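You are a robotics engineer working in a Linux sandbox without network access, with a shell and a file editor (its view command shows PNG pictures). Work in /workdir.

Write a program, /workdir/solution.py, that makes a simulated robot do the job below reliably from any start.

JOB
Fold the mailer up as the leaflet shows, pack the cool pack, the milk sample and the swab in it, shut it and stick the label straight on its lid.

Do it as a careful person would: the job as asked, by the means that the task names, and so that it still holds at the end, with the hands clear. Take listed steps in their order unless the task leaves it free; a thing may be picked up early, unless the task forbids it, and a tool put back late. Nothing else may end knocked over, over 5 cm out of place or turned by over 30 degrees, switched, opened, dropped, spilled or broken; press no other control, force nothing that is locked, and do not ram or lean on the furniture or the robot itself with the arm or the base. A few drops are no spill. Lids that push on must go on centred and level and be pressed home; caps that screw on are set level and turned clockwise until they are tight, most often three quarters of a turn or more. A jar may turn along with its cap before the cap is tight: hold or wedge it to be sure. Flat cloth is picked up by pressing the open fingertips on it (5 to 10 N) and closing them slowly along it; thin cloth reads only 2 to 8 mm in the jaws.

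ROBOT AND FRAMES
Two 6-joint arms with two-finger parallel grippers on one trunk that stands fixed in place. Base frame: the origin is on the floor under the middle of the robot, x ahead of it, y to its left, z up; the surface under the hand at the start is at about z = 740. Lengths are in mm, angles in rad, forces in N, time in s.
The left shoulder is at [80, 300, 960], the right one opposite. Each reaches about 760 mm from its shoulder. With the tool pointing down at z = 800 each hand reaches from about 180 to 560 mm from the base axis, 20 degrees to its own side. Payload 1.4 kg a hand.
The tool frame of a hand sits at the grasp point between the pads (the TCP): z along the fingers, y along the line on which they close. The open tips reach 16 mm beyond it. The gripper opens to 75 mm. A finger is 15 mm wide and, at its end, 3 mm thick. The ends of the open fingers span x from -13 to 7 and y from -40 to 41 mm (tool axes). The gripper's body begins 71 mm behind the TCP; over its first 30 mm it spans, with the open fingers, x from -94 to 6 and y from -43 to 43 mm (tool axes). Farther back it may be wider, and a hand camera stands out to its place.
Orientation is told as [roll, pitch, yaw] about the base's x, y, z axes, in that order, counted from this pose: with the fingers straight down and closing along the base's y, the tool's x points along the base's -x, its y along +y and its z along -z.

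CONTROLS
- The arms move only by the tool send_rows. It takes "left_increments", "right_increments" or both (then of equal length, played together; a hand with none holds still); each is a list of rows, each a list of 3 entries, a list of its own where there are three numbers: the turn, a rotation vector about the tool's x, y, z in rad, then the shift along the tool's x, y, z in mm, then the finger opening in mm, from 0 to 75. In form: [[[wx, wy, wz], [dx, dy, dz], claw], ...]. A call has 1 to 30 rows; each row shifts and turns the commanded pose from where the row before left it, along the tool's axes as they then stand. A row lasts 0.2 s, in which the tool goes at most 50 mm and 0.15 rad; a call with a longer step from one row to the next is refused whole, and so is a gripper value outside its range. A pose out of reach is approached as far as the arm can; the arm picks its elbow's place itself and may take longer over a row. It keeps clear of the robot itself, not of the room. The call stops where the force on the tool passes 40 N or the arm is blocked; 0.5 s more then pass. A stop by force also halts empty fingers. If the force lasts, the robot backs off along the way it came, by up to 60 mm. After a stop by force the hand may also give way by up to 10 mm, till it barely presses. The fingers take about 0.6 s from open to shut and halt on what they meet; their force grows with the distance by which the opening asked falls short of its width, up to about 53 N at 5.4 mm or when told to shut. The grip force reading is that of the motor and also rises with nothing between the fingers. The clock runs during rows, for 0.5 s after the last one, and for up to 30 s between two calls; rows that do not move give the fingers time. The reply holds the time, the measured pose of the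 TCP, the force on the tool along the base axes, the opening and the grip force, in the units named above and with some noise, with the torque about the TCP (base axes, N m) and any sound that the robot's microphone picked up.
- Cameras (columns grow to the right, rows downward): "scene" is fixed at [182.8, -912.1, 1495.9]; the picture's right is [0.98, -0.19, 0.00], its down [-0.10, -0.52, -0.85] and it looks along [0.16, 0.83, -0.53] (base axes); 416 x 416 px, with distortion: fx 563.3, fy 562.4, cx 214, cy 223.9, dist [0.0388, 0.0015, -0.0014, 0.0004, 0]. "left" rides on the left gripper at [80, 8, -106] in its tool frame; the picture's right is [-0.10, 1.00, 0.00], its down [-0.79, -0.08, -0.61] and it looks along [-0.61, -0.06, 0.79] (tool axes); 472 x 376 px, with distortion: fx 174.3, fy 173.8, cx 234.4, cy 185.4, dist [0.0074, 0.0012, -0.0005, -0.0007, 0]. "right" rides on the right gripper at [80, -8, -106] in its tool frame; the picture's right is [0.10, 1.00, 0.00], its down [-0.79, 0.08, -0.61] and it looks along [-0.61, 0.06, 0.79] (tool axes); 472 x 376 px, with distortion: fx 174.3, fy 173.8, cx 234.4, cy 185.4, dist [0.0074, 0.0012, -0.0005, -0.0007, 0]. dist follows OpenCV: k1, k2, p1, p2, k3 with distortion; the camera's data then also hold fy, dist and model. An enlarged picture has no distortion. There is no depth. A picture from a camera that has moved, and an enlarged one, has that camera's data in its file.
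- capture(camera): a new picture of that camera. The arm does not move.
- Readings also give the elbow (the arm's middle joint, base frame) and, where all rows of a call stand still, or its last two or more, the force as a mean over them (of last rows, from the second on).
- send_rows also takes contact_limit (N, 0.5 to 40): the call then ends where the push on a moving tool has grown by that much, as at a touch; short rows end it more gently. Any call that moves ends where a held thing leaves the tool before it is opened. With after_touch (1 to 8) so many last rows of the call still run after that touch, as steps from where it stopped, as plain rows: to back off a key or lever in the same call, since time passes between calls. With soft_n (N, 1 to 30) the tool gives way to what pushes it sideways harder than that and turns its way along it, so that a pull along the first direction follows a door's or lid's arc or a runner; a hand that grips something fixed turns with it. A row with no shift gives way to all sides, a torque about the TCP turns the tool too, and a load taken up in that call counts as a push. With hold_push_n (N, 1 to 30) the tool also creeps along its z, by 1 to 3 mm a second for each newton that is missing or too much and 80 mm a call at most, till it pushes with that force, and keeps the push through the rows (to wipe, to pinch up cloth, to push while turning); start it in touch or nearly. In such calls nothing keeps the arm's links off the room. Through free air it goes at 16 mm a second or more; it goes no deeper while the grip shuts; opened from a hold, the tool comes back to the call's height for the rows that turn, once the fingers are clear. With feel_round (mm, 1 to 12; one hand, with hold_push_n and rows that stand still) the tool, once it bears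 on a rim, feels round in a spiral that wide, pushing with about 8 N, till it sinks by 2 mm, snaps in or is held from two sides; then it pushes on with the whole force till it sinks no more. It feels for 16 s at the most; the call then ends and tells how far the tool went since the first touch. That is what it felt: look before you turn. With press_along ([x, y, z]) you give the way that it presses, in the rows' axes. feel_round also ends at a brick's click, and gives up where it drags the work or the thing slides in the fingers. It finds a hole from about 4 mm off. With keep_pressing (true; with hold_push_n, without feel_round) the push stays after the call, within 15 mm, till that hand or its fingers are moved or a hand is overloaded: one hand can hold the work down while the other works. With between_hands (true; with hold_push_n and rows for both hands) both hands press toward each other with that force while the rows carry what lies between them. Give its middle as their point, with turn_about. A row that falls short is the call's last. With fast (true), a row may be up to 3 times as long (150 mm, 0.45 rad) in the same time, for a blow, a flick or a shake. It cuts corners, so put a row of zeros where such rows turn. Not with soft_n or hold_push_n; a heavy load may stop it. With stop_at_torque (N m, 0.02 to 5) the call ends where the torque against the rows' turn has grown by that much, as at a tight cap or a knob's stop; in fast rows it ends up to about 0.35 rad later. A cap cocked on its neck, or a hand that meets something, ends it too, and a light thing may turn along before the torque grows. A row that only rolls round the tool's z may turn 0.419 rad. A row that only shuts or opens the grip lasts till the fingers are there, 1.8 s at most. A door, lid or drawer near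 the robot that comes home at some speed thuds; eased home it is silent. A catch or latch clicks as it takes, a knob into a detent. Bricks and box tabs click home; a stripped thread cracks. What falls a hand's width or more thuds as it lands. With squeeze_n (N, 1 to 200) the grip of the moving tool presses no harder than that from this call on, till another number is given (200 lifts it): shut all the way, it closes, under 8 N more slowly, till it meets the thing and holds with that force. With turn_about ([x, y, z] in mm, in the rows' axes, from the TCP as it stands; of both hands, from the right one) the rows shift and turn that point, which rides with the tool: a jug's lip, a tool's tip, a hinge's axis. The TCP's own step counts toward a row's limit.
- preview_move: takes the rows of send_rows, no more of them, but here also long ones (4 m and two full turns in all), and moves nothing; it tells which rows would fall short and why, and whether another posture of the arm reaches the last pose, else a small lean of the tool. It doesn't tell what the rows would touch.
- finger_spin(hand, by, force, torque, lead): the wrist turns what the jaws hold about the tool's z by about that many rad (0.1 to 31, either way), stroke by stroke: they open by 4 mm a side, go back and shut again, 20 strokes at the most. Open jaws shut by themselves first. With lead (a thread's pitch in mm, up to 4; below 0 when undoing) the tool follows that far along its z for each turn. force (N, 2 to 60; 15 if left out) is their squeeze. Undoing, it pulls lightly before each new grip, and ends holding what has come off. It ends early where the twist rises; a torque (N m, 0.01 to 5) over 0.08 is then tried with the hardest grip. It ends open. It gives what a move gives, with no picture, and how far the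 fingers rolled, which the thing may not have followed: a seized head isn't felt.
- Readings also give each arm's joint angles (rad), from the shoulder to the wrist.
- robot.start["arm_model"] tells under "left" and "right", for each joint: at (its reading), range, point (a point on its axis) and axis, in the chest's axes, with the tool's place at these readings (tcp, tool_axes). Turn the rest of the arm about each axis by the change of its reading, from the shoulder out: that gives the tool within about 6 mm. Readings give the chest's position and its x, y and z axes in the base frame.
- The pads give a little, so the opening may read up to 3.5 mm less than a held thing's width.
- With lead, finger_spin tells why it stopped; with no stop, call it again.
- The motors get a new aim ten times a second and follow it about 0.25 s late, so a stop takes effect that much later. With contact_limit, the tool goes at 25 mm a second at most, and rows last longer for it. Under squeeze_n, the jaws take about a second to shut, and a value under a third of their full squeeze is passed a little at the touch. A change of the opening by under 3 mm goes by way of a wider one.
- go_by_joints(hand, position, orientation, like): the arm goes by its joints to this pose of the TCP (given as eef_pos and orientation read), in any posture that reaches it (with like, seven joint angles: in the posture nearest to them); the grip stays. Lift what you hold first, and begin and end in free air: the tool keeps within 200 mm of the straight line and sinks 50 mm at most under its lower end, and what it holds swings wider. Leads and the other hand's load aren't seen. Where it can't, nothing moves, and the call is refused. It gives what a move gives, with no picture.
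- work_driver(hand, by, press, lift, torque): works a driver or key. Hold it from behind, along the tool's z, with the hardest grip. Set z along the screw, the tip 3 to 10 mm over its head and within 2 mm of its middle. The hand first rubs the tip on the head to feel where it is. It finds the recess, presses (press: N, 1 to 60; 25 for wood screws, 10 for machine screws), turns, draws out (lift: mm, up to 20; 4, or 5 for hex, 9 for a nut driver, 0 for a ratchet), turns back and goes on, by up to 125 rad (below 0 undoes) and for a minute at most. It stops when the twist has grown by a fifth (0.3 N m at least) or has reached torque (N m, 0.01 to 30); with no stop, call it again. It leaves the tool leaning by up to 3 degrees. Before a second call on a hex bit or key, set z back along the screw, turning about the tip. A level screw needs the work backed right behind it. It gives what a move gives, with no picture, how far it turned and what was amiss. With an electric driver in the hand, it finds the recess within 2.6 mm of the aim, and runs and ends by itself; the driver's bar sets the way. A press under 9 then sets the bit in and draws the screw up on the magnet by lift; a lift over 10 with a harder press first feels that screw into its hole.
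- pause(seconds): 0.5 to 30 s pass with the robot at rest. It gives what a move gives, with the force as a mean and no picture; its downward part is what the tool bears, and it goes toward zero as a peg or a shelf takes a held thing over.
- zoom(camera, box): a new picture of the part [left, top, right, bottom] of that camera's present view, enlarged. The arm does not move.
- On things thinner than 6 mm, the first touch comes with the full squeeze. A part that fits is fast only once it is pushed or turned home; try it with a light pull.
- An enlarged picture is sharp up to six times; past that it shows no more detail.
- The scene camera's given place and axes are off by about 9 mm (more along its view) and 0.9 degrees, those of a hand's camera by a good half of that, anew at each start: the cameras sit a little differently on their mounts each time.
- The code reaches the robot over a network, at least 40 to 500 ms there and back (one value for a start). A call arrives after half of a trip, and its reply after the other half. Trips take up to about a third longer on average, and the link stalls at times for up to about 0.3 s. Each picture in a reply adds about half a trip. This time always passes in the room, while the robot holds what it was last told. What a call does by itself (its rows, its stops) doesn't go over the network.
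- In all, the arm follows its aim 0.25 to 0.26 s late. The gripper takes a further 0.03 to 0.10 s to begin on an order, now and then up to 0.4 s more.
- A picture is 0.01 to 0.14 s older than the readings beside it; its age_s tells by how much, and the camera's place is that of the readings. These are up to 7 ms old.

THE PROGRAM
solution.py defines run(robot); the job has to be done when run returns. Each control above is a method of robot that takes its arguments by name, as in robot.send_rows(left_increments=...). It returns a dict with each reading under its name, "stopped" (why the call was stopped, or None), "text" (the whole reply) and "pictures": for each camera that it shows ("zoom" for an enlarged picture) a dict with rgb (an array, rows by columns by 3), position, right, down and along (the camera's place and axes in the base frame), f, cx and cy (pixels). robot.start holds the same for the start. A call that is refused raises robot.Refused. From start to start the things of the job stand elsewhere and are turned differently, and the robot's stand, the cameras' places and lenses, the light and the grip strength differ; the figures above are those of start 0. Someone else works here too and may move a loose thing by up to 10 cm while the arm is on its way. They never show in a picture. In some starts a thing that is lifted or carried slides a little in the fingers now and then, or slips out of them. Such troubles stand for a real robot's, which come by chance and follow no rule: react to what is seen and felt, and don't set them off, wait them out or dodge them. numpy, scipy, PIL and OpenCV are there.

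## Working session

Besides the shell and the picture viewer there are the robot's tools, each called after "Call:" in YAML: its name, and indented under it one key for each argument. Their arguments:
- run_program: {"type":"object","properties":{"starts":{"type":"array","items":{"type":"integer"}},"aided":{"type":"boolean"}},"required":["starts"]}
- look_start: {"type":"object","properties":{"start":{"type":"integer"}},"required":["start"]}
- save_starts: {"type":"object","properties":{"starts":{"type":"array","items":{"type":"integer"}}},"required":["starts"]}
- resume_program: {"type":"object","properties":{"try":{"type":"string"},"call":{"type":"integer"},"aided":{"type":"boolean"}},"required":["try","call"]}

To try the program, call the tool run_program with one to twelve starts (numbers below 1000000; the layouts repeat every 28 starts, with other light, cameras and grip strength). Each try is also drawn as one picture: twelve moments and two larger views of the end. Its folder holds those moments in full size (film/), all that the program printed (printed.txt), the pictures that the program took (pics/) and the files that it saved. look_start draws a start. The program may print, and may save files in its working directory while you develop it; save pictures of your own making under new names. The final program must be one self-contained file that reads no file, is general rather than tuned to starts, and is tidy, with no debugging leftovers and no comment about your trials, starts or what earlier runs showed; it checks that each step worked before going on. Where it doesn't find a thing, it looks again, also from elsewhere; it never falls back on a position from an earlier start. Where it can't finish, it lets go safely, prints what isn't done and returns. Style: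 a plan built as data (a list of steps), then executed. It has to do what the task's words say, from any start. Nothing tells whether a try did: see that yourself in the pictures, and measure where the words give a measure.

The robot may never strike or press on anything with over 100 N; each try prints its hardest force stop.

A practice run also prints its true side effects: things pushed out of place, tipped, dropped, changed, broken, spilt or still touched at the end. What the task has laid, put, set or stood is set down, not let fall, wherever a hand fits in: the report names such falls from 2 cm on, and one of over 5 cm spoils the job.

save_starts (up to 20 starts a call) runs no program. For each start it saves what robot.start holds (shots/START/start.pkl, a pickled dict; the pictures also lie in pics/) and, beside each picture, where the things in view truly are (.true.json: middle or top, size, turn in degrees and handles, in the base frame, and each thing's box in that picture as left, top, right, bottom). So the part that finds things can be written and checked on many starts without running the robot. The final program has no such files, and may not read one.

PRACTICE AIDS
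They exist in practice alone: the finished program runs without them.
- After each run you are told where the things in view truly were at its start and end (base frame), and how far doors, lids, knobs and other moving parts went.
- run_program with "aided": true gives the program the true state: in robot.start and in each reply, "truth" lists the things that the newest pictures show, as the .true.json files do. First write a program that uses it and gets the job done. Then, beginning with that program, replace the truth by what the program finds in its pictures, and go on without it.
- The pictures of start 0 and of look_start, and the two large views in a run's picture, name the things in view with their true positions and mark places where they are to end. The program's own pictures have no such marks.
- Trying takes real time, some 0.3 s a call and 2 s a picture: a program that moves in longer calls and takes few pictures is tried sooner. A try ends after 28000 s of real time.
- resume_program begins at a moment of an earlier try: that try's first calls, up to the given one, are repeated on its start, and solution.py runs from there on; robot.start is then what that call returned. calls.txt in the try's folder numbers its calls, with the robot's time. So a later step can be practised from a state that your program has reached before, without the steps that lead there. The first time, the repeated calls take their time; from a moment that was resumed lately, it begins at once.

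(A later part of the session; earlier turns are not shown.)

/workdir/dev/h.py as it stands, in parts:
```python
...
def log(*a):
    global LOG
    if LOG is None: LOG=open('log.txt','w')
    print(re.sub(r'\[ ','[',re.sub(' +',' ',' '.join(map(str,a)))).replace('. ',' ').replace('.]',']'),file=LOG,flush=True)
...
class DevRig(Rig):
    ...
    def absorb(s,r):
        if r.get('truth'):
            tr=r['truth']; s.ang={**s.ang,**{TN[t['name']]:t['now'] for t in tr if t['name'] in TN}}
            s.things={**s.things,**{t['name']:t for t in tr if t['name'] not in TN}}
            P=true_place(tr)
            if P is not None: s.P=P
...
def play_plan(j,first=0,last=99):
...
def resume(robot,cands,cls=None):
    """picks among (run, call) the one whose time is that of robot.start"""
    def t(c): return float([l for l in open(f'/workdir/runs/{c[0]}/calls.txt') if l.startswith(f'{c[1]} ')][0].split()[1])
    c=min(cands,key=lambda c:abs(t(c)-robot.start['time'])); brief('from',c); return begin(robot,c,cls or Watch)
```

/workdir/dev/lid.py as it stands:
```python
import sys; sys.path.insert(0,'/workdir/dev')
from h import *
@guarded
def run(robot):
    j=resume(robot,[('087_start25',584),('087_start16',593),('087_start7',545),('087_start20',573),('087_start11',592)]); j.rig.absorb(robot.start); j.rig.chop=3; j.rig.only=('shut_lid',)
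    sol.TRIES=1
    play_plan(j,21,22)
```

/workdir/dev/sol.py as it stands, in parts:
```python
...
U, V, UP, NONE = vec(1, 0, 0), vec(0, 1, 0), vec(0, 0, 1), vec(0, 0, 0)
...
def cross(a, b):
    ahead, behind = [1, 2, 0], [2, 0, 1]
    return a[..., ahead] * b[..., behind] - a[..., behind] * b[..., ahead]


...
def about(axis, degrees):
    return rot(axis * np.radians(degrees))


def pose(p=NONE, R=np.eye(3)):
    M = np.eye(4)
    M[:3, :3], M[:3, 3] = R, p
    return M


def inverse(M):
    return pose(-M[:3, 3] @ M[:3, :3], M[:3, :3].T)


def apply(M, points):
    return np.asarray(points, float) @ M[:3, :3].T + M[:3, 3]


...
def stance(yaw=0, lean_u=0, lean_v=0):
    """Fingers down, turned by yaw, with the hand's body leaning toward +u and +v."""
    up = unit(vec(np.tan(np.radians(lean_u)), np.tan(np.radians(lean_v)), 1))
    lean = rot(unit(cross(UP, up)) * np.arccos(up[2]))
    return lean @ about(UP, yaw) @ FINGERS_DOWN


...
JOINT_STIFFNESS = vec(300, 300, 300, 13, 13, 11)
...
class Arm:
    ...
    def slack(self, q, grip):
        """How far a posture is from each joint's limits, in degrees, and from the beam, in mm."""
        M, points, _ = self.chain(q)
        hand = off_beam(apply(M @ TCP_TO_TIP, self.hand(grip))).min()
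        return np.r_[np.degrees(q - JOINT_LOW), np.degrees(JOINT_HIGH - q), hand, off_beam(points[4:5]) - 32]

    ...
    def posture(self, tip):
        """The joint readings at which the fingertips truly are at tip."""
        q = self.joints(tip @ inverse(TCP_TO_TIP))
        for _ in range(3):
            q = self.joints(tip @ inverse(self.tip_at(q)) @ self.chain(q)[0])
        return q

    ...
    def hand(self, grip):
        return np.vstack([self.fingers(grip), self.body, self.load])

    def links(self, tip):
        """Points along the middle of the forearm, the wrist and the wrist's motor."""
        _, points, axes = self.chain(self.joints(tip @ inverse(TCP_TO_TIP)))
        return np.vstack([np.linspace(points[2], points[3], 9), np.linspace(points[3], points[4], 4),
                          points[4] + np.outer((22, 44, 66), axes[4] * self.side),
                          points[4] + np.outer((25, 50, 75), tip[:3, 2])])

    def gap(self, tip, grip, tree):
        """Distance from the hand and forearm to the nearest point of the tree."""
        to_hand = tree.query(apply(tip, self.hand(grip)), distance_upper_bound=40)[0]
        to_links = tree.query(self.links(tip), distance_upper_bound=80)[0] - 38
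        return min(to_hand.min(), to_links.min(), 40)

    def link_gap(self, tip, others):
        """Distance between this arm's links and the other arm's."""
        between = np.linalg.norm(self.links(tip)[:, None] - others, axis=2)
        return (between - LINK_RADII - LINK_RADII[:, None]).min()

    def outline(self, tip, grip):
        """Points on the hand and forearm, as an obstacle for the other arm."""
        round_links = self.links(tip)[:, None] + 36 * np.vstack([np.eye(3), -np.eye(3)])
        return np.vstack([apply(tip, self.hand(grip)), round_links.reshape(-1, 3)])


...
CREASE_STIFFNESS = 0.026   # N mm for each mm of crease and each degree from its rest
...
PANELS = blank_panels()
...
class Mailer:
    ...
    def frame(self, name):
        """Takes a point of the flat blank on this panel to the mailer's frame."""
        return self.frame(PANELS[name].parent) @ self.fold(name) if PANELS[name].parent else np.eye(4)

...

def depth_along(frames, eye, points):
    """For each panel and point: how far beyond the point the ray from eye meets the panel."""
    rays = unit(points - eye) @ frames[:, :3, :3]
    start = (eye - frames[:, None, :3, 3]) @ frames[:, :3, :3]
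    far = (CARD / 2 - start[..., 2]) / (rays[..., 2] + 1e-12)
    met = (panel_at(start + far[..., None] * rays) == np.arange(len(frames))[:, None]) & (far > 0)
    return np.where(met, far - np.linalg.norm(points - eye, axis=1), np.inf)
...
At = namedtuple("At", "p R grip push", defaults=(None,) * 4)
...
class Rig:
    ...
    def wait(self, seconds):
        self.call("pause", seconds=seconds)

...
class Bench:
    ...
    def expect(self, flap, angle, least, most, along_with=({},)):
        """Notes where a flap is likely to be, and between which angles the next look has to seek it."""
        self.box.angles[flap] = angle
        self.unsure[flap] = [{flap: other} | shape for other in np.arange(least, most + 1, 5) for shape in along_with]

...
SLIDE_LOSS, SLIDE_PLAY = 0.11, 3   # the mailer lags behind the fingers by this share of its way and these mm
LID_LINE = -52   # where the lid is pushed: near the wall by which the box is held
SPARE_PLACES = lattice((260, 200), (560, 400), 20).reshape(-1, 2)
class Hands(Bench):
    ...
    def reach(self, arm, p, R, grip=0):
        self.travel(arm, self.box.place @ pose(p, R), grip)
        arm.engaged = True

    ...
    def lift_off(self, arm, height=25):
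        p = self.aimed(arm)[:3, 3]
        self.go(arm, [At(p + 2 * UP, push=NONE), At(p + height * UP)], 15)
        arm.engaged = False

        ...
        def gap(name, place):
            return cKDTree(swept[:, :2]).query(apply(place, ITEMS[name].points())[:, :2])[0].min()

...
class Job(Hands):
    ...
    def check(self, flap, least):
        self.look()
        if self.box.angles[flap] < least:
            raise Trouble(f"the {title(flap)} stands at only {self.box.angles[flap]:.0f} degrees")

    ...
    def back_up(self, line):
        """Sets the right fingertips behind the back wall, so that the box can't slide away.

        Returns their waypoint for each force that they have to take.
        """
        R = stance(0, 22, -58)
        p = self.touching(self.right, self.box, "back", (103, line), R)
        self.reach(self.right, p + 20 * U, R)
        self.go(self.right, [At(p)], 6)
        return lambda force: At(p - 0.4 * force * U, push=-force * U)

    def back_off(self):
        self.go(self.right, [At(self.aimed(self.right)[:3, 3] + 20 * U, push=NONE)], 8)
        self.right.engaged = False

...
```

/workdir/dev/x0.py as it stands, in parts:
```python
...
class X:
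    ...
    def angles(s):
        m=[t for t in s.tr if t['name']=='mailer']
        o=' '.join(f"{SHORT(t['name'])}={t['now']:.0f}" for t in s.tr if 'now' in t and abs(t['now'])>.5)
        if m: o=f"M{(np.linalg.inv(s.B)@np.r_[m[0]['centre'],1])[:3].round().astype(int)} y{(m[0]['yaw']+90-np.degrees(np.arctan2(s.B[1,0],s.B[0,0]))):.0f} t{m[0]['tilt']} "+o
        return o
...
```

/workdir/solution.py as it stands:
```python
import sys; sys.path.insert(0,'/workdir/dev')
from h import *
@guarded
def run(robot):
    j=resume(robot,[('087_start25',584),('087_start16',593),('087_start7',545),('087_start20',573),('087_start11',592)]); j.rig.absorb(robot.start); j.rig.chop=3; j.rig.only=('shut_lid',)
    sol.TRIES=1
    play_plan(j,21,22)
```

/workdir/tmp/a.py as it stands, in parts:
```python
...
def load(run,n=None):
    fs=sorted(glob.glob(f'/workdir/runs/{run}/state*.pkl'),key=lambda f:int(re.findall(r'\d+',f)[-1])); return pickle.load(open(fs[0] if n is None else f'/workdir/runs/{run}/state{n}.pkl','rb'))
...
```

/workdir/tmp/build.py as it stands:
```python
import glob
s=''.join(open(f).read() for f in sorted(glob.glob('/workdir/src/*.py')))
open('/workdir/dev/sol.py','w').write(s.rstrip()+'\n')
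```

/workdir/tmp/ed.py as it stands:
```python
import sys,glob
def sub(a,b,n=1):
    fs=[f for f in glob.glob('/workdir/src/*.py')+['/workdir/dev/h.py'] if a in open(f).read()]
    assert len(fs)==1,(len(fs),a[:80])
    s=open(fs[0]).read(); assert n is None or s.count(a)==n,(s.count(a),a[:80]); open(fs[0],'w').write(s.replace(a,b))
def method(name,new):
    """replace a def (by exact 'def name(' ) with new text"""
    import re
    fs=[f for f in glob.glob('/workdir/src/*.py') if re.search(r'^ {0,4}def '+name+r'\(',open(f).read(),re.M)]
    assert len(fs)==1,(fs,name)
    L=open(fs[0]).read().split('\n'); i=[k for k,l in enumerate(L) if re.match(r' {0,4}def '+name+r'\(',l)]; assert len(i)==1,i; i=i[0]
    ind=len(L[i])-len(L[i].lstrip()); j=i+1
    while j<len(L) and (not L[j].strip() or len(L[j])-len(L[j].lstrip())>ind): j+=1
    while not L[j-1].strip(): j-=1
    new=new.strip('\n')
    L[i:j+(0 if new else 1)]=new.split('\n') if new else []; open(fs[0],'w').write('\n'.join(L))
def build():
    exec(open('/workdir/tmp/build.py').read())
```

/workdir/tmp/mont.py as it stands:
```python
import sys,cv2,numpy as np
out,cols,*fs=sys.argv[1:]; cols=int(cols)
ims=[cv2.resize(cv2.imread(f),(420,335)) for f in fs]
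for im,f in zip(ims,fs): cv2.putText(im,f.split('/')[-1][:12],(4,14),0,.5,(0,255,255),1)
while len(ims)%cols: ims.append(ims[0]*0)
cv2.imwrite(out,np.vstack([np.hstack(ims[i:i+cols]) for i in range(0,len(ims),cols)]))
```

```bash
cd /workdir/tmp; cat > e.py <<'E'
from ed import *
sub('LID_LINE = -52   # where the lid is pushed: near the wall by which the box is held','LID_LINE = -8   # where the lid is pushed')
method('shut_lid','''
    def chain_push(self, box, p):
        """The push at p, on the tuck flap, that holds both it and the lid as they are in box."""
        levers, torques = [], []
        for flap in ("lid", "tuck"):
            angle, panel = box.angles[flap], PANELS[flap]
            levers.append(cross(-V, p - apply(box.frame(flap), panel.hinge)))
            torques.append(CREASE_STIFFNESS * panel.crease * min(angle - self.box.angles[flap], 8 + 0.4 * angle))
        return np.linalg.pinv(levers) @ torques

    def shut_lid(self):
        """One finger steers the tuck flap in, without sliding on it; the other then presses the lid down.

        A push on the flap only bends it where the lid's own spring stands against it.
        """
        arm, rest, shut = self.left, self.box.angles["tuck"], 180 - self.box.angles["back"]
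        upright = shut - self.box.angles["lid"]
        backing = self.back_up(LID_LINE)

        def leaning(tilt):
            return about(V, tilt) @ about(U, -25) @ stance(-90)

        def steer(rise, tuck, tilt):
            box = self.box.bent({"lid": shut - rise, "tuck": tuck})
            p = apply(box.frame("tuck"), (278, LID_LINE, 0))
            push = self.chain_push(box, p)
            return At(p + about(V, tilt) @ U * 28 + push * (0.4, 0.4, 0.1), leaning(tilt), 56, push), backing(push[0])

        def press(rise, force):
            p = apply(self.box.bent({"lid": shut - rise}).frame("lid"), (197, LID_LINE, 0))
            return At(p + about(V, -10) @ U * -36, leaning(-10), 72, -force * UP), backing(0)

        def through(*keys):
            return [steer(*key) for a, b in zip(keys, keys[1:]) for key in np.linspace(a, b, 5)[1:]]

        first, bent = (upright, rest, -10), (46, 108, -18)
        start = steer(*first)[0]
        self.reach(arm, start.p + 25 * self.box.frame("tuck")[:3, :3] @ -UP, start.R, start.grip)
        self.expect("lid", 55, -10, 105)
        self.expect("tuck", 55, -20, 105)
        self.both(arm, self.right, through(first, first, (upright - 14, rest + 5, -10), (66, rest + 13, -10),
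                                           (55, rest + 26, -10), (50, 90, -12), bent), 8)
        self.both(arm, self.right, through(bent, (31, 108, -31), (22, 103, -29)), 8)
        self.both(arm, self.right, [press(*key) for key in ((20, 2), (15, 2.5), (10, 3), (5, 4), (0, 6), (-3, 10))], 6)
        self.box.angles.update(lid=shut, tuck=85)
        self.rig.wait(5)
        self.back_off()
        self.lift_off(arm, 50)
        self.check("lid", shut - 8)
''')
sub('''        return lambda force: At(p - 0.4 * force * U, push=-force * U)''','''        return lambda force: At(p - 0.4 * max(force, 0) * U, push=-max(force, 0) * U)''')
build()
E
python e.py; cd ..; cat > /tmp/t.py <<'E'
import sys,pickle; sys.path.insert(0,'/workdir/dev')
from h import *
j=pickle.load(open('/workdir/runs/087_start25/state584.pkl','rb')); j.__class__=Job
j.reach=lambda a,p,R,g=0: print('reach',p); j.go=lambda *a:None
def both(a,b,pairs,step):
    for l,r in pairs[1::2]: print(l.p,l.push,l.grip,r.p)
j.both=both
j.rig.wait=lambda s:sys.exit()
j.shut_lid()
E
python /tmp/t.py; sed -i 's/chop=3/chop=2/' dev/lid.py; cp dev/lid.py solution.py
```

```text
reach [91.  -8.  44.2]
reach [ 93.6  -8.  230.7]
[ 76.1  -8.  213.3] [ 1.6  0.  -0.9] 56 [70.3 -8.  44.2]
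[ 76.1  -8.  213.3] [ 1.6  0.  -0.9] 56 [70.3 -8.  44.2]
[ 57.2  -8.  208.5] [ 1.6  0.  -0.8] 56 [70.4 -8.  44.2]
[ 39.2  -8.  201.2] [ 1.5  0.  -0.7] 56 [70.4 -8.  44.2]
[ 21.3  -8.  190.1] [ 1.5  0.  -0.7] 56 [70.4 -8.  44.2]
[  5.5  -8.  176.5] [ 1.5  0.  -0.8] 56 [70.4 -8.  44.2]
[ -4.3  -8.  162.5] [ 1.8  0.  -1. ] 56 [70.2 -8.  44.2]
[-11.7  -8.  147.8] [ 2.2  0.  -1.2] 56 [70.1 -8.  44.2]
[-12.6  -8.  138.2] [ 2.7  0.  -1.4] 56 [69.9 -8.  44.2]
[-12.2  -8.  129.1] [ 3.2  0.  -1.5] 56 [69.7 -8.  44.2]
[ -9.7  -8.  121.9] [ 3.9  0.  -1.7] 56 [69.4 -8.  44.2]
[ -6.1  -8.  115.8] [ 4.4  0.  -1.8] 56 [69.2 -8.  44.2]
[-12.2  -8.  105.2] [ 4.5  0.  -1.5] 56 [69.2 -8.  44.2]
[-16.9  -8.   93.8] [ 4.6  0.  -1.2] 56 [69.2 -8.  44.2]
[-19.6  -8.   85.2] [ 4.5  0.  -1. ] 56 [69.2 -8.  44.2]
[-21.7  -8.   76.2] [ 4.3  0.  -0.8] 56 [69.2 -8.  44.2]
[-42.6  -8.   76.9] [-0.  -0.  -2.5] 72 [71.  -8.  44.2]
[-45.2  -8.   63.7] [-0. -0. -4.] 72 [71.  -8.  44.2]
[-45.6  -8.   53. ] [ -0.  -0. -10.] 72 [71.  -8.  44.2]
```

```bash
cd /workdir/tmp; cat > e.py <<'E'
from ed import *
method('chain_push','')
sub('''def depth_along(frames''','''def chain_push(box, relaxed, p):
    """The push at p, on the tuck flap, that holds both it and the lid as they are in box."""
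    levers, torques = [], []
    for flap in ("lid", "tuck"):
        angle, panel = box.angles[flap], PANELS[flap]
        levers.append(cross(-V, p - apply(box.frame(flap), panel.hinge)))
        torques.append(CREASE_STIFFNESS * panel.crease * min(angle - relaxed.angles[flap], 8 + 0.4 * angle))
    return np.linalg.pinv(levers) @ torques


def depth_along(frames''')
sub('push = self.chain_push(box, p)','push = chain_push(box, relaxed, p)')
sub('''        upright = shut - self.box.angles["lid"]
''','''        upright, relaxed = shut - self.box.angles["lid"], self.box.bent({})
''')
build()
E
python e.py; cd ..; python /tmp/t.py
```

```text
reach [91.  -8.  44.2]
reach [ 93.6  -8.  230.7]
[ 75.5  -8.  213.4] [ 0.  0. -0.] 56 [71.  -8.  44.2]
[ 75.5  -8.  213.4] [ 0.  0. -0.] 56 [71.  -8.  44.2]
[ 56.5  -8.  208.6] [-0.2  0.  -0.2] 56 [71.  -8.  44.2]
[ 38.5  -8.  201.3] [-0.3  0.  -0.4] 56 [71.  -8.  44.2]
[ 20.6  -8.  190.1] [-0.1  0.  -0.8] 56 [71.  -8.  44.2]
[  5.   -8.  176.5] [ 0.2  0.  -1.2] 56 [70.9 -8.  44.2]
[ -4.7  -8.  162.5] [ 0.8  0.  -1.7] 56 [70.7 -8.  44.2]
[-12.   -8.  147.7] [ 1.4  0.  -2.1] 56 [70.4 -8.  44.2]
[-12.9  -8.  138.1] [ 2.1  0.  -2.4] 56 [70.1 -8.  44.2]
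[-12.4  -8.  129. ] [ 2.8  0.  -2.7] 56 [69.9 -8.  44.2]
[ -9.9  -8.  121.8] [ 3.4  0.  -2.8] 56 [69.6 -8.  44.2]
[ -6.3  -8.  115.7] [ 3.8  0.  -2.9] 56 [69.5 -8.  44.2]
[-12.4  -8.  105.1] [ 4.1  0.  -2.5] 56 [69.3 -8.  44.2]
[-17.   -8.   93.8] [ 4.3  0.  -2. ] 56 [69.2 -8.  44.2]
[-19.7  -8.   85.1] [ 4.3  0.  -1.7] 56 [69.2 -8.  44.2]
[-21.7  -8.   76.2] [ 4.3  0.  -1.4] 56 [69.2 -8.  44.2]
[-42.6  -8.   76.9] [-0.  -0.  -2.5] 72 [71.  -8.  44.2]
[-45.2  -8.   63.7] [-0. -0. -4.] 72 [71.  -8.  44.2]
[-45.6  -8.   53. ] [ -0.  -0. -10.] 72 [71.  -8.  44.2]
```

Call:
resume_program:
  try: "087_start25"
  call: 584
  aided: true

```text
start 25: the program ran to its end; ended at 1200 s after 40 calls; force stops 0; side effects: none; picture: runs/089_start25/film.png
truly, at the start (base frame, mm): mailer middle [430.0, 83.0, 741.0], turned -113.0 degrees; cool pack middle [614.0, 325.0, 750.0], turned 0.0 degrees; mailer inside top [434.0, 81.0, 743.0], turned -113.0 degrees; milk sample middle [425.0, 420.0, 757.0], turned -167.0 degrees; swab middle [504.0, 513.0, 748.0], turned 65.0 degrees; label middle [509.0, -223.0, 815.0], turned -116.0 degrees; black lead middle [388.0, -430.0, 743.0]; mailer left front ear middle [393.0, 222.0, 741.0], turned to -0.0 degrees (shut 90.0, open 0.0); red lead middle [388.0, -540.0, 743.0]; black plug middle [507.0, -396.0, 746.0], turned -90.0 degrees; mailer left inner wall middle [503.0, 257.0, 741.0], turned to 0.0 degrees (shut 90.0, open 0.0); mailer left wall top middle [490.0, 226.0, 741.0], turned to 0.0 degrees (shut 90.0, open 0.0); mailer left outer wall middle [477.0, 195.0, 741.0], turned to -0.0 degrees (shut 90.0, open 0.0); black plug middle [507.0, -464.0, 746.0], turned -90.0 degrees; mailer front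 wall middle [348.0, 117.0, 741.0], turned to 0.0 degrees (shut 90.0, open 0.0); red plug middle [507.0, -506.0, 746.0], turned -90.0 degrees
truly, at the end (base frame, mm): mailer middle [383.0, 146.0, 741.0], turned -21.0 degrees; cool pack middle [409.0, 141.0, 753.0], turned 71.0 degrees; mailer inside top [384.0, 150.0, 743.0], turned -21.0 degrees; milk sample middle [348.0, 162.0, 760.0], turned 78.0 degrees; swab middle [395.0, 145.0, 771.0], turned 30.0 degrees; label middle [509.0, -223.0, 815.0], turned -116.0 degrees; mailer left lid wing middle [317.0, 195.0, 848.0], turned to 92.2 degrees (shut 90.0, open 0.0); mailer tuck flap middle [381.0, 143.0, 919.0], turned to 44.1 degrees (shut 90.0, open 0.0); mailer lid middle [398.0, 186.0, 855.0], turned to 27.4 degrees (shut 90.0, open 0.0); mailer left wall top middle [301.0, 178.0, 802.0], turned to 91.6 degrees (shut 90.0, open 0.0); mailer left outer wall middle [298.0, 179.0, 772.0], turned to 89.5 degrees (shut 90.0, open 0.0); mailer left inner wall middle [304.0, 176.0, 772.0], turned to 87.7 degrees (shut 90.0, open 0.0); mailer back wall middle [405.0, 204.0, 772.0], turned to 84.7 degrees (shut 90.0, open 0.0); mailer right lid wing middle [464.0, 138.0, 848.0], turned to 92.3 degrees (shut 90.0, open 0.0); mailer left front ear middle [288.0, 145.0, 773.0], turned to 89.5 degrees (shut 90.0, open 0.0); black lead middle [388.0, -430.0, 743.0]
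truly, parts that move: mailer left front ear turns from 90 (shut) to 0 (open) degrees: -0 at the start, -0 to 89.5 on the way, 89.5 at the end; mailer left inner wall turns from 90 (shut) to 0 (open) degrees: 0 at the start, 0 to 87.7 on the way, 87.7 at the end; mailer left wall top turns from 90 (shut) to 0 (open) degrees: 0 at the start, 0 to 91.7 on the way, 91.6 at the end; mailer left outer wall turns from 90 (shut) to 0 (open) degrees: -0 at the start, -0 to 89.5 on the way, 89.5 at the end; mailer front wall turns from 90 (shut) to 0 (open) degrees: 0 at the start, 0 to 84.8 on the way, 84.8 at the end; mailer right lid wing turns from 90 (shut) to 0 (open) degrees: 92.5 at the start, 92.3 to 92.5 on the way, 92.3 at the end; mailer left lid wing turns from 90 (shut) to 0 (open) degrees: 92.4 at the start, 92.2 to 92.4 on the way, 92.2 at the end; mailer right wall top turns from 90 (shut) to 0 (open) degrees: 92.5 at the start, 92.5 to 92.5 on the way, 92.5 at the end
```

```bash
cd /workdir; cat runs/089*/log.txt | cut -c1-200
```

```text
## from ('087_start25', 584)
===== 584 before 21 t=1132 cpu=1
## 21 shut the lid @ 584
587 back_up r[71 -8 45]e[0 -0 1] | 
590 shut_lid l[75 -10 215]e[-0 -2 1]g56.0 r[71 -8 45]e[0 -0 1] | lid=1 tuck=49
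591 shut_lid l[75 -10 215]e[-1 -2 1]g56.0 r[71 -8 45]e[0 -0 1] | 
592 shut_lid l[59 -9 210]e[2 -1 2]g55.8 r[71 -8 45]e[0 -0 1] | lid=7 tuck=52
593 shut_lid l[42 -9 204]e[4 -1 3]g55.8 r[71 -8 45]e[0 -0 1] | lid=11 tuck=59
594 shut_lid l[25 -9 193]e[5 -1 3]g55.8 r[71 -8 45]e[0 -0 1] | lid=18 tuck=64
595 shut_lid l[10 -9 179]e[5 -1 2]g55.8 r[71 -7 45]e[0 1 1] | lid=25 tuck=70
596 shut_lid l[-1 -8 165]e[4 -0 3]g56.0 r[71 -8 44]e[0 0 0] | lid=32 tuck=74
597 shut_lid l[-9 -8 151]e[3 0 3]g56.0 r[71 -8 45]e[0 0 0] | lid=38 tuck=80
598 shut_lid l[-9 -7 141]e[4 1 3]g56.4 r[70 -8 45]e[0 -0 0] | lid=41 tuck=88
599 shut_lid l[-8 -7 132]e[5 1 3]g56.4 r[70 -8 44]e[-0 -0 -0] | lid=43 tuck=96
600 shut_lid l[-5 -7 125]e[5 1 4]g56.4 r[70 -8 44]e[0 -0 -0] | tuck=108
601 shut_lid l[7 -9 123]e[13 -1 7]g56.5 r[65 -10 43]e[-5 -2 -2] | M(-5,-1,-0) lid=26 tuck=57
602 shut_lid l[3 -9 114]e[15 -1 9]g56.6 r[62 -10 44]e[-7 -2 0] | M(-8,-1,-1) lid=30
603 shut_lid l[-3 -10 105]e[14 -2 11]g56.6 r[61 -10 44]e[-8 -2 0] | M(-9,-1,-1) lid=36 tuck=60
604 shut_lid l[-3 -10 99]e[17 -2 14]g56.6 r[61 -10 44]e[-8 -2 0] | M(-9,-1,-0) lid=38 tuck=63
605 shut_lid l[-2 -11 93]e[20 -3 16]g56.6 r[61 -10 44]e[-8 -2 0] | M(-9,-1,-0) lid=41 tuck=67
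606 shut_lid l[-14 -11 92]e[28 -3 15]d35g72.5 r[71 -9 45]e[0 -1 1] | M(-11,-1,-0) tuck=61
607 shut_lid l[-11 -14 82]e[34 -6 18]d45g72.6 r[71 -9 45]e[0 -1 1] | t1 M(-14,-3,1) tuck=72
608 shut_lid l[-2 -13 73]e[43 -5 20]d64g73.3 r[71 -9 45]e[0 -1 1] | t14 M(-12,-3,1) lid=58
610 back_off r[90 -8 45]e[-1 -0 0] | t15 M(-12,-4,1) 
 !! ['stopped in row 8 (left hand): the held thing left the tool; the commanded pose is now the measured one']
612 lift_off l[-43 -8 103]e[3 0 0]g71.4 | M(-49,4,1) lid=33 tuck=57
615 travel l[0 184 151]e[0 -1 1]g71.4 | t12 M(34,130,75) lid=17 tuck=48
## 620 look UNSURE (-132.6,-0.6,-75.5) drift133 lid=17 tuck=48 | err lid+80 tuck+37 lfe-9 lbe+12 FIX
## TROUBLE 620 sol.Trouble: the lid stands at only 17 degrees @ check:1743 < shut_lid:2056 < perform:2114
## GAVE UP
===== 620 end t=1194 cpu=4
622 travel l[126 115 207]e[0 -2 -3]g71.4 | lid=27 tuck=44
## END cpu4 floor=0 front=85 back=85 lid=27 tuck=44 lfe=90 lbe=90 lw=92 lo=90 lt=92 li=88 rfe=90 rbe=90 rw=92 ro=90 rt=92 ri=87 cool(5.0,-26.6,2.3) milk(2.3,37.9,9.3) swab(3.6,-12.1,-38.7) labe(-297.6
```

```bash
cd /workdir/tmp; cat > e.py <<'E'
from ed import *
sub('''        def steer(rise, tuck, tilt):
            box = self.box.bent({"lid": shut - rise, "tuck": tuck})
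            p = apply(box.frame("tuck"), (278, LID_LINE, 0))''','''        def steer(rise, tuck):
            box, tilt = self.box.bent({"lid": shut - rise, "tuck": tuck}), min(rise - 53, -5)
            p = apply(box.frame("tuck"), (274, LID_LINE, 0))''')
sub('''U * 28 + push * (0.4, 0.4, 0.1), leaning(tilt), 56, push)''','''U * 24 + push * (0.4, 0.4, 0.1), leaning(tilt), 48, push)''')
sub('''first, bent = (upright, rest, -10), (46, 108, -18)''','''first, bent = (upright, rest), (44, 102)''')
sub('''through(first, first, (upright - 14, rest + 5, -10), (66, rest + 13, -10),
                                           (55, rest + 26, -10), (50, 90, -12), bent), 8)''','''through(first, (upright - 14, rest + 5), (66, rest + 13), (55, rest + 26), (49, 90), bent), 8)''')
sub('''through(bent, (31, 108, -31), (22, 103, -29))''','''through(bent, (31, 103), (22, 100))''')
build()
E
python e.py; cd ..; python /tmp/t.py
```

```text
reach [91.  -8.  44.2]
reach [ 92.7  -8.  225. ]
[ 56.   -8.  203.4] [-0.2  0.  -0.2] 48 [71.  -8.  44.2]
[ 38.4  -8.  196.7] [-0.3  0.  -0.4] 48 [71.  -8.  44.2]
[ 20.8  -8.  186.2] [-0.1  0.  -0.9] 48 [71.  -8.  44.2]
[  5.3  -8.  173.4] [ 0.3  0.  -1.4] 48 [70.9 -8.  44.2]
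[ -4.4  -8.  160.2] [ 0.9  0.  -1.9] 48 [70.6 -8.  44.2]
[-11.8  -8.  146.3] [ 1.6  0.  -2.3] 48 [70.4 -8.  44.2]
[-13.5  -8.  135.9] [ 2.3  0.  -2.6] 48 [70.1 -8.  44.2]
[-13.8  -8.  126. ] [ 3.1  0.  -2.9] 48 [69.7 -8.  44.2]
[-13.4  -8.  119. ] [ 3.6  0.  -3. ] 48 [69.5 -8.  44.2]
[-12.4  -8.  112.9] [ 4.  0. -3.] 48 [69.4 -8.  44.2]
[-17.3  -8.  103.3] [ 4.2  0.  -2.6] 48 [69.3 -8.  44.2]
[-21.1  -8.   93.2] [ 4.5  0.  -2.2] 48 [69.2 -8.  44.2]
[-24.2  -8.   86.4] [ 4.6  0.  -1.9] 48 [69.2 -8.  44.2]
[-26.8  -8.   79.3] [ 4.6  0.  -1.6] 48 [69.1 -8.  44.2]
[-42.6  -8.   76.9] [-0.  -0.  -2.5] 72 [71.  -8.  44.2]
[-45.2  -8.   63.7] [-0. -0. -4.] 72 [71.  -8.  44.2]
[-45.6  -8.   53. ] [ -0.  -0. -10.] 72 [71.  -8.  44.2]
```

Call:
resume_program:
  try: "087_start25"
  call: 584
  aided: true

```text
start 25: the program ran to its end; ended at 1197 s after 38 calls; force stops 0; side effects: none; picture: runs/090_start25/film.png
truly, at the start (base frame, mm): mailer middle [430.0, 83.0, 741.0], turned -113.0 degrees; cool pack middle [614.0, 325.0, 750.0], turned 0.0 degrees; mailer inside top [434.0, 81.0, 743.0], turned -113.0 degrees; milk sample middle [425.0, 420.0, 757.0], turned -167.0 degrees; swab middle [504.0, 513.0, 748.0], turned 65.0 degrees; label middle [509.0, -223.0, 815.0], turned -116.0 degrees; black lead middle [388.0, -430.0, 743.0]; mailer left front ear middle [393.0, 222.0, 741.0], turned to -0.0 degrees (shut 90.0, open 0.0); red lead middle [388.0, -540.0, 743.0]; black plug middle [507.0, -396.0, 746.0], turned -90.0 degrees; mailer left inner wall middle [503.0, 257.0, 741.0], turned to 0.0 degrees (shut 90.0, open 0.0); mailer left wall top middle [490.0, 226.0, 741.0], turned to 0.0 degrees (shut 90.0, open 0.0); mailer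 left outer wall middle [477.0, 195.0, 741.0], turned to -0.0 degrees (shut 90.0, open 0.0); black plug middle [507.0, -464.0, 746.0], turned -90.0 degrees; mailer front wall middle [348.0, 117.0, 741.0], turned to 0.0 degrees (shut 90.0, open 0.0); red plug middle [507.0, -506.0, 746.0], turned -90.0 degrees
truly, at the end (base frame, mm): mailer middle [359.0, 193.0, 741.0], turned -7.0 degrees; cool pack middle [385.0, 191.0, 753.0], turned 84.0 degrees; mailer inside top [360.0, 197.0, 743.0], turned -7.0 degrees; milk sample middle [322.0, 196.0, 760.0], turned 93.0 degrees; swab middle [371.0, 190.0, 771.0], turned 43.0 degrees; label middle [509.0, -223.0, 815.0], turned -116.0 degrees; mailer lid middle [364.0, 232.0, 853.0], turned to 32.3 degrees (shut 90.0, open 0.0); mailer tuck flap middle [358.0, 179.0, 905.0], turned to 62.0 degrees (shut 90.0, open 0.0); mailer left lid wing middle [284.0, 222.0, 844.0], turned to 92.3 degrees (shut 90.0, open 0.0); mailer right lid wing middle [440.0, 201.0, 844.0], turned to 92.4 degrees (shut 90.0, open 0.0); mailer left wall top middle [272.0, 205.0, 802.0], turned to 91.6 degrees (shut 90.0, open 0.0); mailer back wall middle [367.0, 255.0, 772.0], turned to 84.6 degrees (shut 90.0, open 0.0); mailer left inner wall middle [276.0, 204.0, 772.0], turned to 87.7 degrees (shut 90.0, open 0.0); mailer left outer wall middle [269.0, 205.0, 772.0], turned to 89.5 degrees (shut 90.0, open 0.0); mailer right wall top middle [446.0, 182.0, 802.0], turned to 92.4 degrees (shut 90.0, open 0.0); mailer left front ear middle [268.0, 169.0, 773.0], turned to 89.5 degrees (shut 90.0, open 0.0)
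truly, parts that move: mailer left front ear turns from 90 (shut) to 0 (open) degrees: -0 at the start, -0 to 89.5 on the way, 89.5 at the end; mailer left inner wall turns from 90 (shut) to 0 (open) degrees: 0 at the start, 0 to 87.7 on the way, 87.7 at the end; mailer left wall top turns from 90 (shut) to 0 (open) degrees: 0 at the start, 0 to 91.7 on the way, 91.6 at the end; mailer left outer wall turns from 90 (shut) to 0 (open) degrees: -0 at the start, -0 to 89.5 on the way, 89.5 at the end; mailer front wall turns from 90 (shut) to 0 (open) degrees: 0 at the start, 0 to 84.8 on the way, 84.8 at the end; mailer right lid wing turns from 90 (shut) to 0 (open) degrees: 92.5 at the start, 92.4 to 92.5 on the way, 92.4 at the end; mailer left lid wing turns from 90 (shut) to 0 (open) degrees: 92.4 at the start, 92.3 to 92.4 on the way, 92.3 at the end; mailer right wall top turns from 90 (shut) to 0 (open) degrees: 92.5 at the start, 92.4 to 92.5 on the way, 92.4 at the end
```

```bash
cd /workdir; cat runs/090*/log.txt | cut -c1-200
```

```text
## from ('087_start25', 584)
===== 584 before 21 t=1132 cpu=1
## 21 shut the lid @ 584
587 back_up r[71 -8 45]e[0 -0 1] | 
590 shut_lid l[58 -9 206]e[2 -1 3]g48.0 r[71 -8 45]e[0 -0 1] | lid=7 tuck=50
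591 shut_lid l[43 -9 199]e[5 -1 2]g48.0 r[71 -8 45]e[0 -0 1] | lid=12 tuck=57
592 shut_lid l[26 -9 188]e[5 -1 1]g48.0 r[71 -8 45]e[0 -0 1] | lid=19 tuck=64
593 shut_lid l[10 -9 176]e[5 -1 3]g48.0 r[71 -9 44]e[-0 -1 0] | lid=26 tuck=68
594 shut_lid l[-2 -9 162]e[3 -1 2]g48.1 r[70 -8 45]e[-1 -0 1] | lid=33 tuck=73
595 shut_lid l[-9 -8 148]e[3 0 2]g48.3 r[70 -8 44]e[-1 -0 0] | lid=39 tuck=79
596 shut_lid l[-12 -8 138]e[2 -0 2]g48.3 r[69 -8 45]e[-1 0 1] | lid=43 tuck=85
597 shut_lid l[-11 -8 130]e[2 0 4]g48.4 r[69 -8 45]e[-1 -0 1] | lid=45 tuck=94
598 shut_lid l[-8 -8 122]e[6 -0 3]g48.4 r[69 -8 44]e[-1 -0 0] | tuck=106
599 shut_lid l[-6 -8 116]e[6 -0 3]g48.4 r[69 -8 44]e[-1 -0 -1] | lid=48 tuck=113
600 shut_lid l[-11 -9 108]e[7 -1 4]g48.4 r[69 -8 44]e[-1 -0 -0] | lid=54 tuck=115
601 shut_lid l[-14 -9 98]e[7 -1 5]g48.3 r[67 -9 43]e[-2 -1 -1] | lid=60 tuck=118
602 shut_lid l[-16 -9 93]e[8 -1 7]g48.3 r[67 -9 43]e[-2 -1 -1] | 
603 shut_lid l[-18 -10 87]e[9 -2 8]g48.3 r[67 -9 43]e[-2 -1 -1] | M(-2,-1,-1) lid=64 tuck=120
604 shut_lid l[-14 -12 93]e[29 -4 16]d36g73.5 r[74 -9 44]e[3 -1 -1] | t8 lid=58 tuck=89
605 shut_lid l[-8 -13 83]e[38 -5 19]d48g73.6 r[78 -9 42]e[7 -1 -2] | t13 M(-2,-2,-1) lid=67 tuck=94
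606 shut_lid l[-6 -12 71]e[40 -4 18]d60g73.6 r[78 -9 42]e[7 -1 -2] | t13 M(-1,-3,-0) lid=69 tuck=100
608 back_off r[92 -9 43]e[1 -1 -1] | t13 M(-1,-4,-0) 
 !! ['stopped in row 8 (left hand): the held thing left the tool; the commanded pose is now the measured one']
610 lift_off l[-41 -9 104]e[4 -1 1]g72.0 | M(-37,4,1) lid=41 tuck=97
613 travel l[2 184 151]e[2 -1 1]g71.8 | M(4,173,90) lid=21 tuck=72
## 618 look UNSURE (-172.9,2.8,-89.6) drift173 lid=21 tuck=72 | err lid+77 tuck+13 lfe-9 lbe+12 FIX
## TROUBLE 618 sol.Trouble: the lid stands at only 21 degrees @ check:1743 < shut_lid:2055 < perform:2113
## GAVE UP
===== 618 end t=1191 cpu=4
620 travel l[106 53 210]e[-0 -1 -0]g71.7 | lid=32 tuck=62
## END cpu5 floor=0 front=85 back=85 lid=32 tuck=62 lfe=90 lbe=90 lw=92 lo=90 lt=92 li=88 rfe=90 rbe=90 rw=92 ro=90 rt=92 ri=87 cool(1.0,-26.0,1.5) milk(-2.2,37.1,10.5) swab(-1.8,-12.2,-39.5) labe(-39
```

```bash
cd /workdir; tail -22 runs/090*/calls.txt | cut -c1-260; cat src/b_arm.py
```

```text
601 1162.2 s send_rows
602 1163.4 s send_rows
603 1164.6 s send_rows
604 1166.5 s send_rows
605 1168.1 s send_rows
606 1169.6 s send_rows
607 1175.3 s pause
608 1176.7 s send_rows
609 1179.3 s send_rows
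610 1180.2 s send_rows
611 1181.2 s go_by_joints
612 1181.6 s preview_move
613 1186.8 s send_rows
614 1187.8 s go_by_joints
615 1188.1 s preview_move
616 1191.4 s send_rows
617 1191.6 s zoom
618 1192.1 s zoom
619 1193.0 s preview_move
620 1195.0 s send_rows
621 1195.3 s preview_move
622 1197.1 s send_rows
# ---------------------------------------------------------------- the arms

FOREARM, FOREARM_BEND = np.hypot(245, 60), np.arctan2(60, 245)
JOINT_LOW = vec(-2.583, -1.536, 0.45, -1.536, 0.035, -2.059)
JOINT_HIGH = vec(3.019, 2.059, 3.054, 1.536, 3.107, 2.059)
JOINT_STIFFNESS = vec(300, 300, 300, 13, 13, 11)
MOST_GIVE = 45   # an arm that trails its command by much more counts as blocked
JOINT_PLAY = vec(3, 4, 5, 6, 5, 6)
LINK_RADII = np.r_[[34] * 9, 52, [38] * 3, [36] * 3, [39] * 3]
TCP_TO_TIP = pose((0, 0, 16))
CAMERA_PLACE = vec(91, -8, -135)
NO_POINTS = np.zeros((0, 3))


def off_beam(points):
    """Distance from the cross beam that carries the arms; below zero inside it."""
    ahead, beyond = points[:, 0] - 165, abs(points[:, 2] - 827) - 40
    return np.hypot(ahead.clip(0), beyond.clip(0)) + np.maximum(ahead, beyond).clip(None, 0)


def finger_points(side, step):
    """One shut finger, seen from the fingertips."""
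    sections = [(0, -5, 2.5), (-16, -19, 5), (-24, -25, 6.5), (-46, -43, 16), (-68, -94, 25),
                (-76, -94, 25)]
    return sleeve([(z, x, min(6, 5 - z / 16), 0, y * side) for z, x, y in sections], step)


class Arm:
    """Kinematics of one arm, what it was last told, and where that truly puts its fingertips."""

    FINGERS = {(side, fine): finger_points(side, 2 if fine else 11)
               for side in (1, -1) for fine in (True, False)}

    def __init__(self, name):
        self.name, self.side = name, 1 if name == "left" else -1
        self.faults = FAULTS_USUAL.copy()
        self.sent = self.aim = self.mount = None
        self.push, self.grip = NONE, 75.0
        self.engaged = self.astray = False
        x, y, z = CAMERA_PLACE * (1, self.side, 1)
        self.body = np.vstack([
            sleeve([(-76, -94, 6, -43, 43), (-98, -94, 6, -43, 43)], 15),
            sleeve([(-98, -72, -16, -28, 28), (-205, -72, -16, -28, 28)], 15),
            block(36, 32, 36, 18) + (x, y, z - 18), spaced((-16, y, z), (x, y, z), 9)])
        self.load = NO_POINTS

    def chain(self, q):
        """Tool pose, joint points and joint axes at these joint angles."""
        s = self.side
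        R1 = rot(UP * -s * q[0])
        R2, R3, R4 = (R1 @ rot(V * a) for a in np.cumsum(q[1:4]))
        R6 = R4 @ rot(U * -s * (q[4] - np.pi / 2)) @ rot(UP * -s * q[5])
        points = np.cumsum([(60, 300 * s, 960), 20 * R1[:, 0], 264 * R2[:, 2],
                            R3 @ (-60, 0, 245), 74 * R4[:, 2], NONE], 0)
        axes = np.array([-s * UP, R1[:, 1], R1[:, 1], R1[:, 1], -s * R4[:, 0], -s * R6[:, 2]])
        return pose(points[5] + R6 @ (44, 0, 166.3), R6), points, axes

    def joints(self, M):
        """Joint angles for a tool pose; out of reach, the elbow comes out overstretched."""
        s, x, z = self.side, M[:3, 0], M[:3, 2]
        wrist = M[:3, 3] - 166.3 * z - 44 * x - (60, 300 * s, 960)
        out = unit(wrist * (1, 1, 0))
        pitch = np.arctan2(z @ out, z[2]) % (2 * np.pi)
        r, h = wrist @ out - 20 - 74 * np.sin(pitch), wrist[2] - 74 * np.cos(pitch)
        stretch = (r * r + h * h - 264 ** 2 - FOREARM ** 2) / (528 * FOREARM)
        elbow = np.arccos(min(max(stretch, -1), 0.99)) - 7 * min(max(stretch - 0.99, 0), 0.2)
        shoulder = np.arctan2(r, h) - np.arctan2(FOREARM * np.sin(elbow), 264 + FOREARM * np.cos(elbow))
        x0 = np.cos(pitch) * out - np.sin(pitch) * UP
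        return vec(-s * np.arctan2(out[1], out[0]), shoulder, elbow + FOREARM_BEND,
                   pitch - shoulder - elbow - FOREARM_BEND,
                   np.pi / 2 + s * np.arcsin(z[1] * out[0] - z[0] * out[1]),
                   -s * np.arctan2(x @ cross(z, x0), x @ x0))

    def slack(self, q, grip):
        """How far a posture is from each joint's limits, in degrees, and from the beam, in mm."""
        M, points, _ = self.chain(q)
        hand = off_beam(apply(M @ TCP_TO_TIP, self.hand(grip))).min()
        return np.r_[np.degrees(q - JOINT_LOW), np.degrees(JOINT_HIGH - q), hand, off_beam(points[4:5]) - 32]

    def reaches(self, tip, margin, grip=0):
        return self.slack(self.posture(tip), grip).min() > margin

    def weight(self, q):
        """Torque of the arm's own weight on each joint."""
        M, points, axes = self.chain(q)
        places = np.vstack([(points[1:4] + points[2:5]) / 2, points[4] + np.outer((20, 90), M[:3, 2])])
        moments = (places - points[:, None]) * vec(1.2, 0.9, 0.45, 0.4, 0.6)[:, None] * 9.81e-3
        moments = (moments * (np.arange(1, 6) >= np.arange(6)[:, None])[..., None]).sum(1)
        return moments[:, 0] * axes[:, 1] - moments[:, 1] * axes[:, 0]

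    def true_tool(self, q, faults=None, weight=None):
        """Where the tool truly is when the joints read q."""
        faults = self.faults if faults is None else faults
        weight = self.weight(q) if weight is None else weight
        stand = pose((300, 0, 800)) @ twist(faults[18:24]) @ pose((-300, 0, -800))
        return stand @ self.chain(q + faults[:6] + faults[12:18] * weight)[0]

    def true_tip(self, read):
        return self.tip_at(self.joints(read))

    def levers(self, q):
        """Joint torque for each newton at the fingertips."""
        M, points, axes = self.chain(q)
        return cross(axes, (apply(M, (0, 0, 16)) - points) / 1000)

    def tip_at(self, q):
        return self.true_tool(q) @ TCP_TO_TIP

    def camera(self, q, faults=None, weight=None):
        """Where the hand's camera truly is when the joints read q."""
        faults = self.faults if faults is None else faults
        return self.true_tool(q, faults, weight) @ self.mount @ twist(faults[6:12])

    def sighting(self, target, R, distance):
        """The fingertips' pose from which the camera has target in the part of its view that is free."""
        eye = (inverse(TCP_TO_TIP) @ self.mount)[:3, 3]
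        return pose(target - R @ (eye + distance * vec(-sin(14), 0, cos(14))), R)

    def posture(self, tip):
        """The joint readings at which the fingertips truly are at tip."""
        q = self.joints(tip @ inverse(TCP_TO_TIP))
        for _ in range(3):
            q = self.joints(tip @ inverse(self.tip_at(q)) @ self.chain(q)[0])
        return q

    def command(self, tip, grip, push):
        """The pose to ask for, so that the soft arm holds its tips at tip while pushing.

        Near the arm's limits the hand leans about its tips by as little as it has to.
        """
        def loaded(lean):
            q = self.posture(tip @ pose(R=about(lean, 1)))
            give = self.levers(q) @ push / JOINT_STIFFNESS
            return q + give * MOST_GIVE / max(1000 * norm(give @ self.levers(q)), MOST_GIVE)

        def strain(lean):
            return np.r_[lean, 10 * (self.slack(loaded(lean), grip) - 4).clip(None, 0)]

        q = loaded(NONE)
        if self.slack(q, grip).min() < 4:
            lean = least_squares(strain, NONE, ftol=1e-3, max_nfev=12).x
            q = loaded(lean)
            if norm(lean) > 16 or self.slack(q, grip).min() < 1:
                raise NoRoute(f"the {self.name} hand can't reach {tip[:3, 3].round()}")
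        return self.chain(q)[0]

    def felt(self, read):
        """The push at the fingertips, told by how far the joints have given way."""
        q = self.joints(read)
        give = self.levers(q) / (JOINT_STIFFNESS * JOINT_PLAY)[:, None]
        return np.linalg.lstsq(give, (self.joints(self.sent) - q) / JOINT_PLAY, rcond=None)[0]

    def fingers(self, grip, fine=False):
        return np.vstack([self.FINGERS[side, fine] + V * side * grip / 2 for side in (1, -1)])

    def hand(self, grip):
        return np.vstack([self.fingers(grip), self.body, self.load])

    def links(self, tip):
        """Points along the middle of the forearm, the wrist and the wrist's motor."""
        _, points, axes = self.chain(self.joints(tip @ inverse(TCP_TO_TIP)))
        return np.vstack([np.linspace(points[2], points[3], 9), np.linspace(points[3], points[4], 4),
                          points[4] + np.outer((22, 44, 66), axes[4] * self.side),
                          points[4] + np.outer((25, 50, 75), tip[:3, 2])])

    def gap(self, tip, grip, tree):
        """Distance from the hand and forearm to the nearest point of the tree."""
        to_hand = tree.query(apply(tip, self.hand(grip)), distance_upper_bound=40)[0]
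        to_links = tree.query(self.links(tip), distance_upper_bound=80)[0] - 38
        return min(to_hand.min(), to_links.min(), 40)

    def link_gap(self, tip, others):
        """Distance between this arm's links and the other arm's."""
        between = np.linalg.norm(self.links(tip)[:, None] - others, axis=2)
        return (between - LINK_RADII - LINK_RADII[:, None]).min()

    def outline(self, tip, grip):
        """Points on the hand and forearm, as an obstacle for the other arm."""
        round_links = self.links(tip)[:, None] + 36 * np.vstack([np.eye(3), -np.eye(3)])
        return np.vstack([apply(tip, self.hand(grip)), round_links.reshape(-1, 3)])


# What an arm's readings are off by: joint offsets, camera mount, sag under weight, stand.
FAULTS_USUAL = np.r_[np.zeros(12), 0, 0.001, 0, 0.011, 0, 0, np.zeros(6)]
FAULTS_SPREAD = np.r_[[0.05] * 6, [0.007] * 3, 4, 4, 8,
                      0.001, 0.002, 0.003, 0.008, 0.005, 0.001, [0.005] * 3, [8] * 3]
```

```bash
cd /workdir; cat > /tmp/t2.py <<'E'
import sys,pickle; sys.path.insert(0,'/workdir/dev')
from h import *
j=pickle.load(open('/workdir/runs/087_start25/state584.pkl','rb')); j.__class__=Job
R=stance(0,22,-58); rt=j.box.place@pose((71,-8,44),R)
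for p,t in [((-12,-8,113),-9),((-18,-10,87),-31),((-14,-12,93),-10),((-43,-8,77),-10),((-45,-8,53),-10),((-45,-52,53),-10)]:
    tip=j.box.place@pose(p,about(V,t)@about(U,-25)@stance(-90)); a=j.left; q=a.posture(tip)
    L=apply(inverse(j.box.place),a.links(tip)); H=apply(inverse(j.box.place),apply(tip,a.hand(60)))
    print(p,np.degrees(q),a.slack(q,60).min(),a.slack(q,60)[-2:],a.link_gap(tip,j.right.links(rt)),a.gap(tip,60,cKDTree(j.right.outline(rt,0))),H.min(0),H.max(0))
    J=a.levers(q); print('   compl',(1000*J.T@(J/JOINT_STIFFNESS[:,None])).round(2).tolist())
print(tip[:3,:3])
E
python /tmp/t2.py; python tmp/mont.py /tmp/m.png 2 runs/090*/pics/*.png runs/090*/film/11*
```

```text
(-12, -8, 113) [ 44.6  16.2 112.9  30.5  75.8 -54. ] 57.509743376972345 [111.7 188.8] 134.690416100448 40 [-83.3 -64.5 105.8] [ 33.1 155.4 330.9]
   compl [[4.5, -1.14, 1.18], [-1.14, 4.18, -1.34], [1.18, -1.34, 1.08]]
(-18, -10, 87) [ 53.4  10.3 137.1  -4.5  92.8 -53.8] 37.88728951250934 [ 53.8 106.7] 163.41608058326855 40 [-153.4  -66.5   68.4] [ 10.9 153.4 286.8]
   compl [[3.17, -0.53, 2.1], [-0.53, 4.26, -1.91], [2.1, -1.91, 2.26]]
(-14, -12, 93) [ 45.7  17.8 116.2  24.7  76.8 -53.2] 58.78719282857365 [ 98.2 169.6] 128.45386111100865 40 [-87.  -68.5  85.3] [ 29.9 151.4 310.8]
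   compl [[4.46, -1.15, 1.26], [-1.15, 4.25, -1.41], [1.26, -1.41, 1.11]]
(-43, -8, 77) [ 48.4  14.8 124.5  18.7  77.8 -50.7] 50.47003580788176 [ 65.7 139.1] 140.75276692034623 40 [-116.   -64.5   69.3] [  0.9 155.4 294.8]
   compl [[4.33, -1.2, 1.24], [-1.2, 4.37, -1.47], [1.24, -1.47, 1.04]]
(-45, -8, 53) [ 48.7  17.9 127.1  13.   77.9 -50.4] 47.8710308372056 [ 53.2 119.7] 141.0278615790752 40 [-118.   -64.5   45.3] [ -1.1 155.4 270.8]
   compl [[4.34, -1.24, 1.25], [-1.24, 4.43, -1.49], [1.25, -1.49, 1.01]]
(-45, -52, 53) [ 54.   23.1 119.4  14.4  80.1 -45.4] 48.81270398380449 [ 48.8 116.6] 102.53229223891458 8.281678134122991 [-118.  -108.5   45.3] [ -1.1 111.4 270.8]
   compl [[4.12, -1.13, 1.19], [-1.13, 4.67, -1.61], [1.19, -1.61, 1.12]]
[[ 0.2  1.   0.1]
 [ 0.9 -0.1 -0.4]
 [-0.4  0.2 -0.9]]
```

```bash
cd /workdir; cat > solution.py <<'E'
import sys; sys.path.insert(0,'/workdir/dev')
from h import *
old=DevRig.move
def mv(s,paths,*a,**k):
    old(s,paths,*a,**k)
    if max(map(len,paths.values()))<=2 and s.n>=600 and s.n<640:
        r=s.reading; log('   F',r['left_ft_force'],r['left_moment'],r['left_grasp_force'],np.degrees(r['left_joint angles']),r['text'][-150:].replace('\n',' '))
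        s.robot.zoom(camera='scene',box=[140,190,270,320]); s.robot.capture(camera='left')
DevRig.move=mv
@guarded
def run(robot):
    j=resume(robot,[('087_start25',584)]); j.rig.absorb(robot.start); j.rig.chop=2; j.rig.only=('shut_lid',)
    sol.TRIES=1
    j.back_off=lambda:1/0
    play_plan(j,21,22)
E
```

```text
(no output)
```

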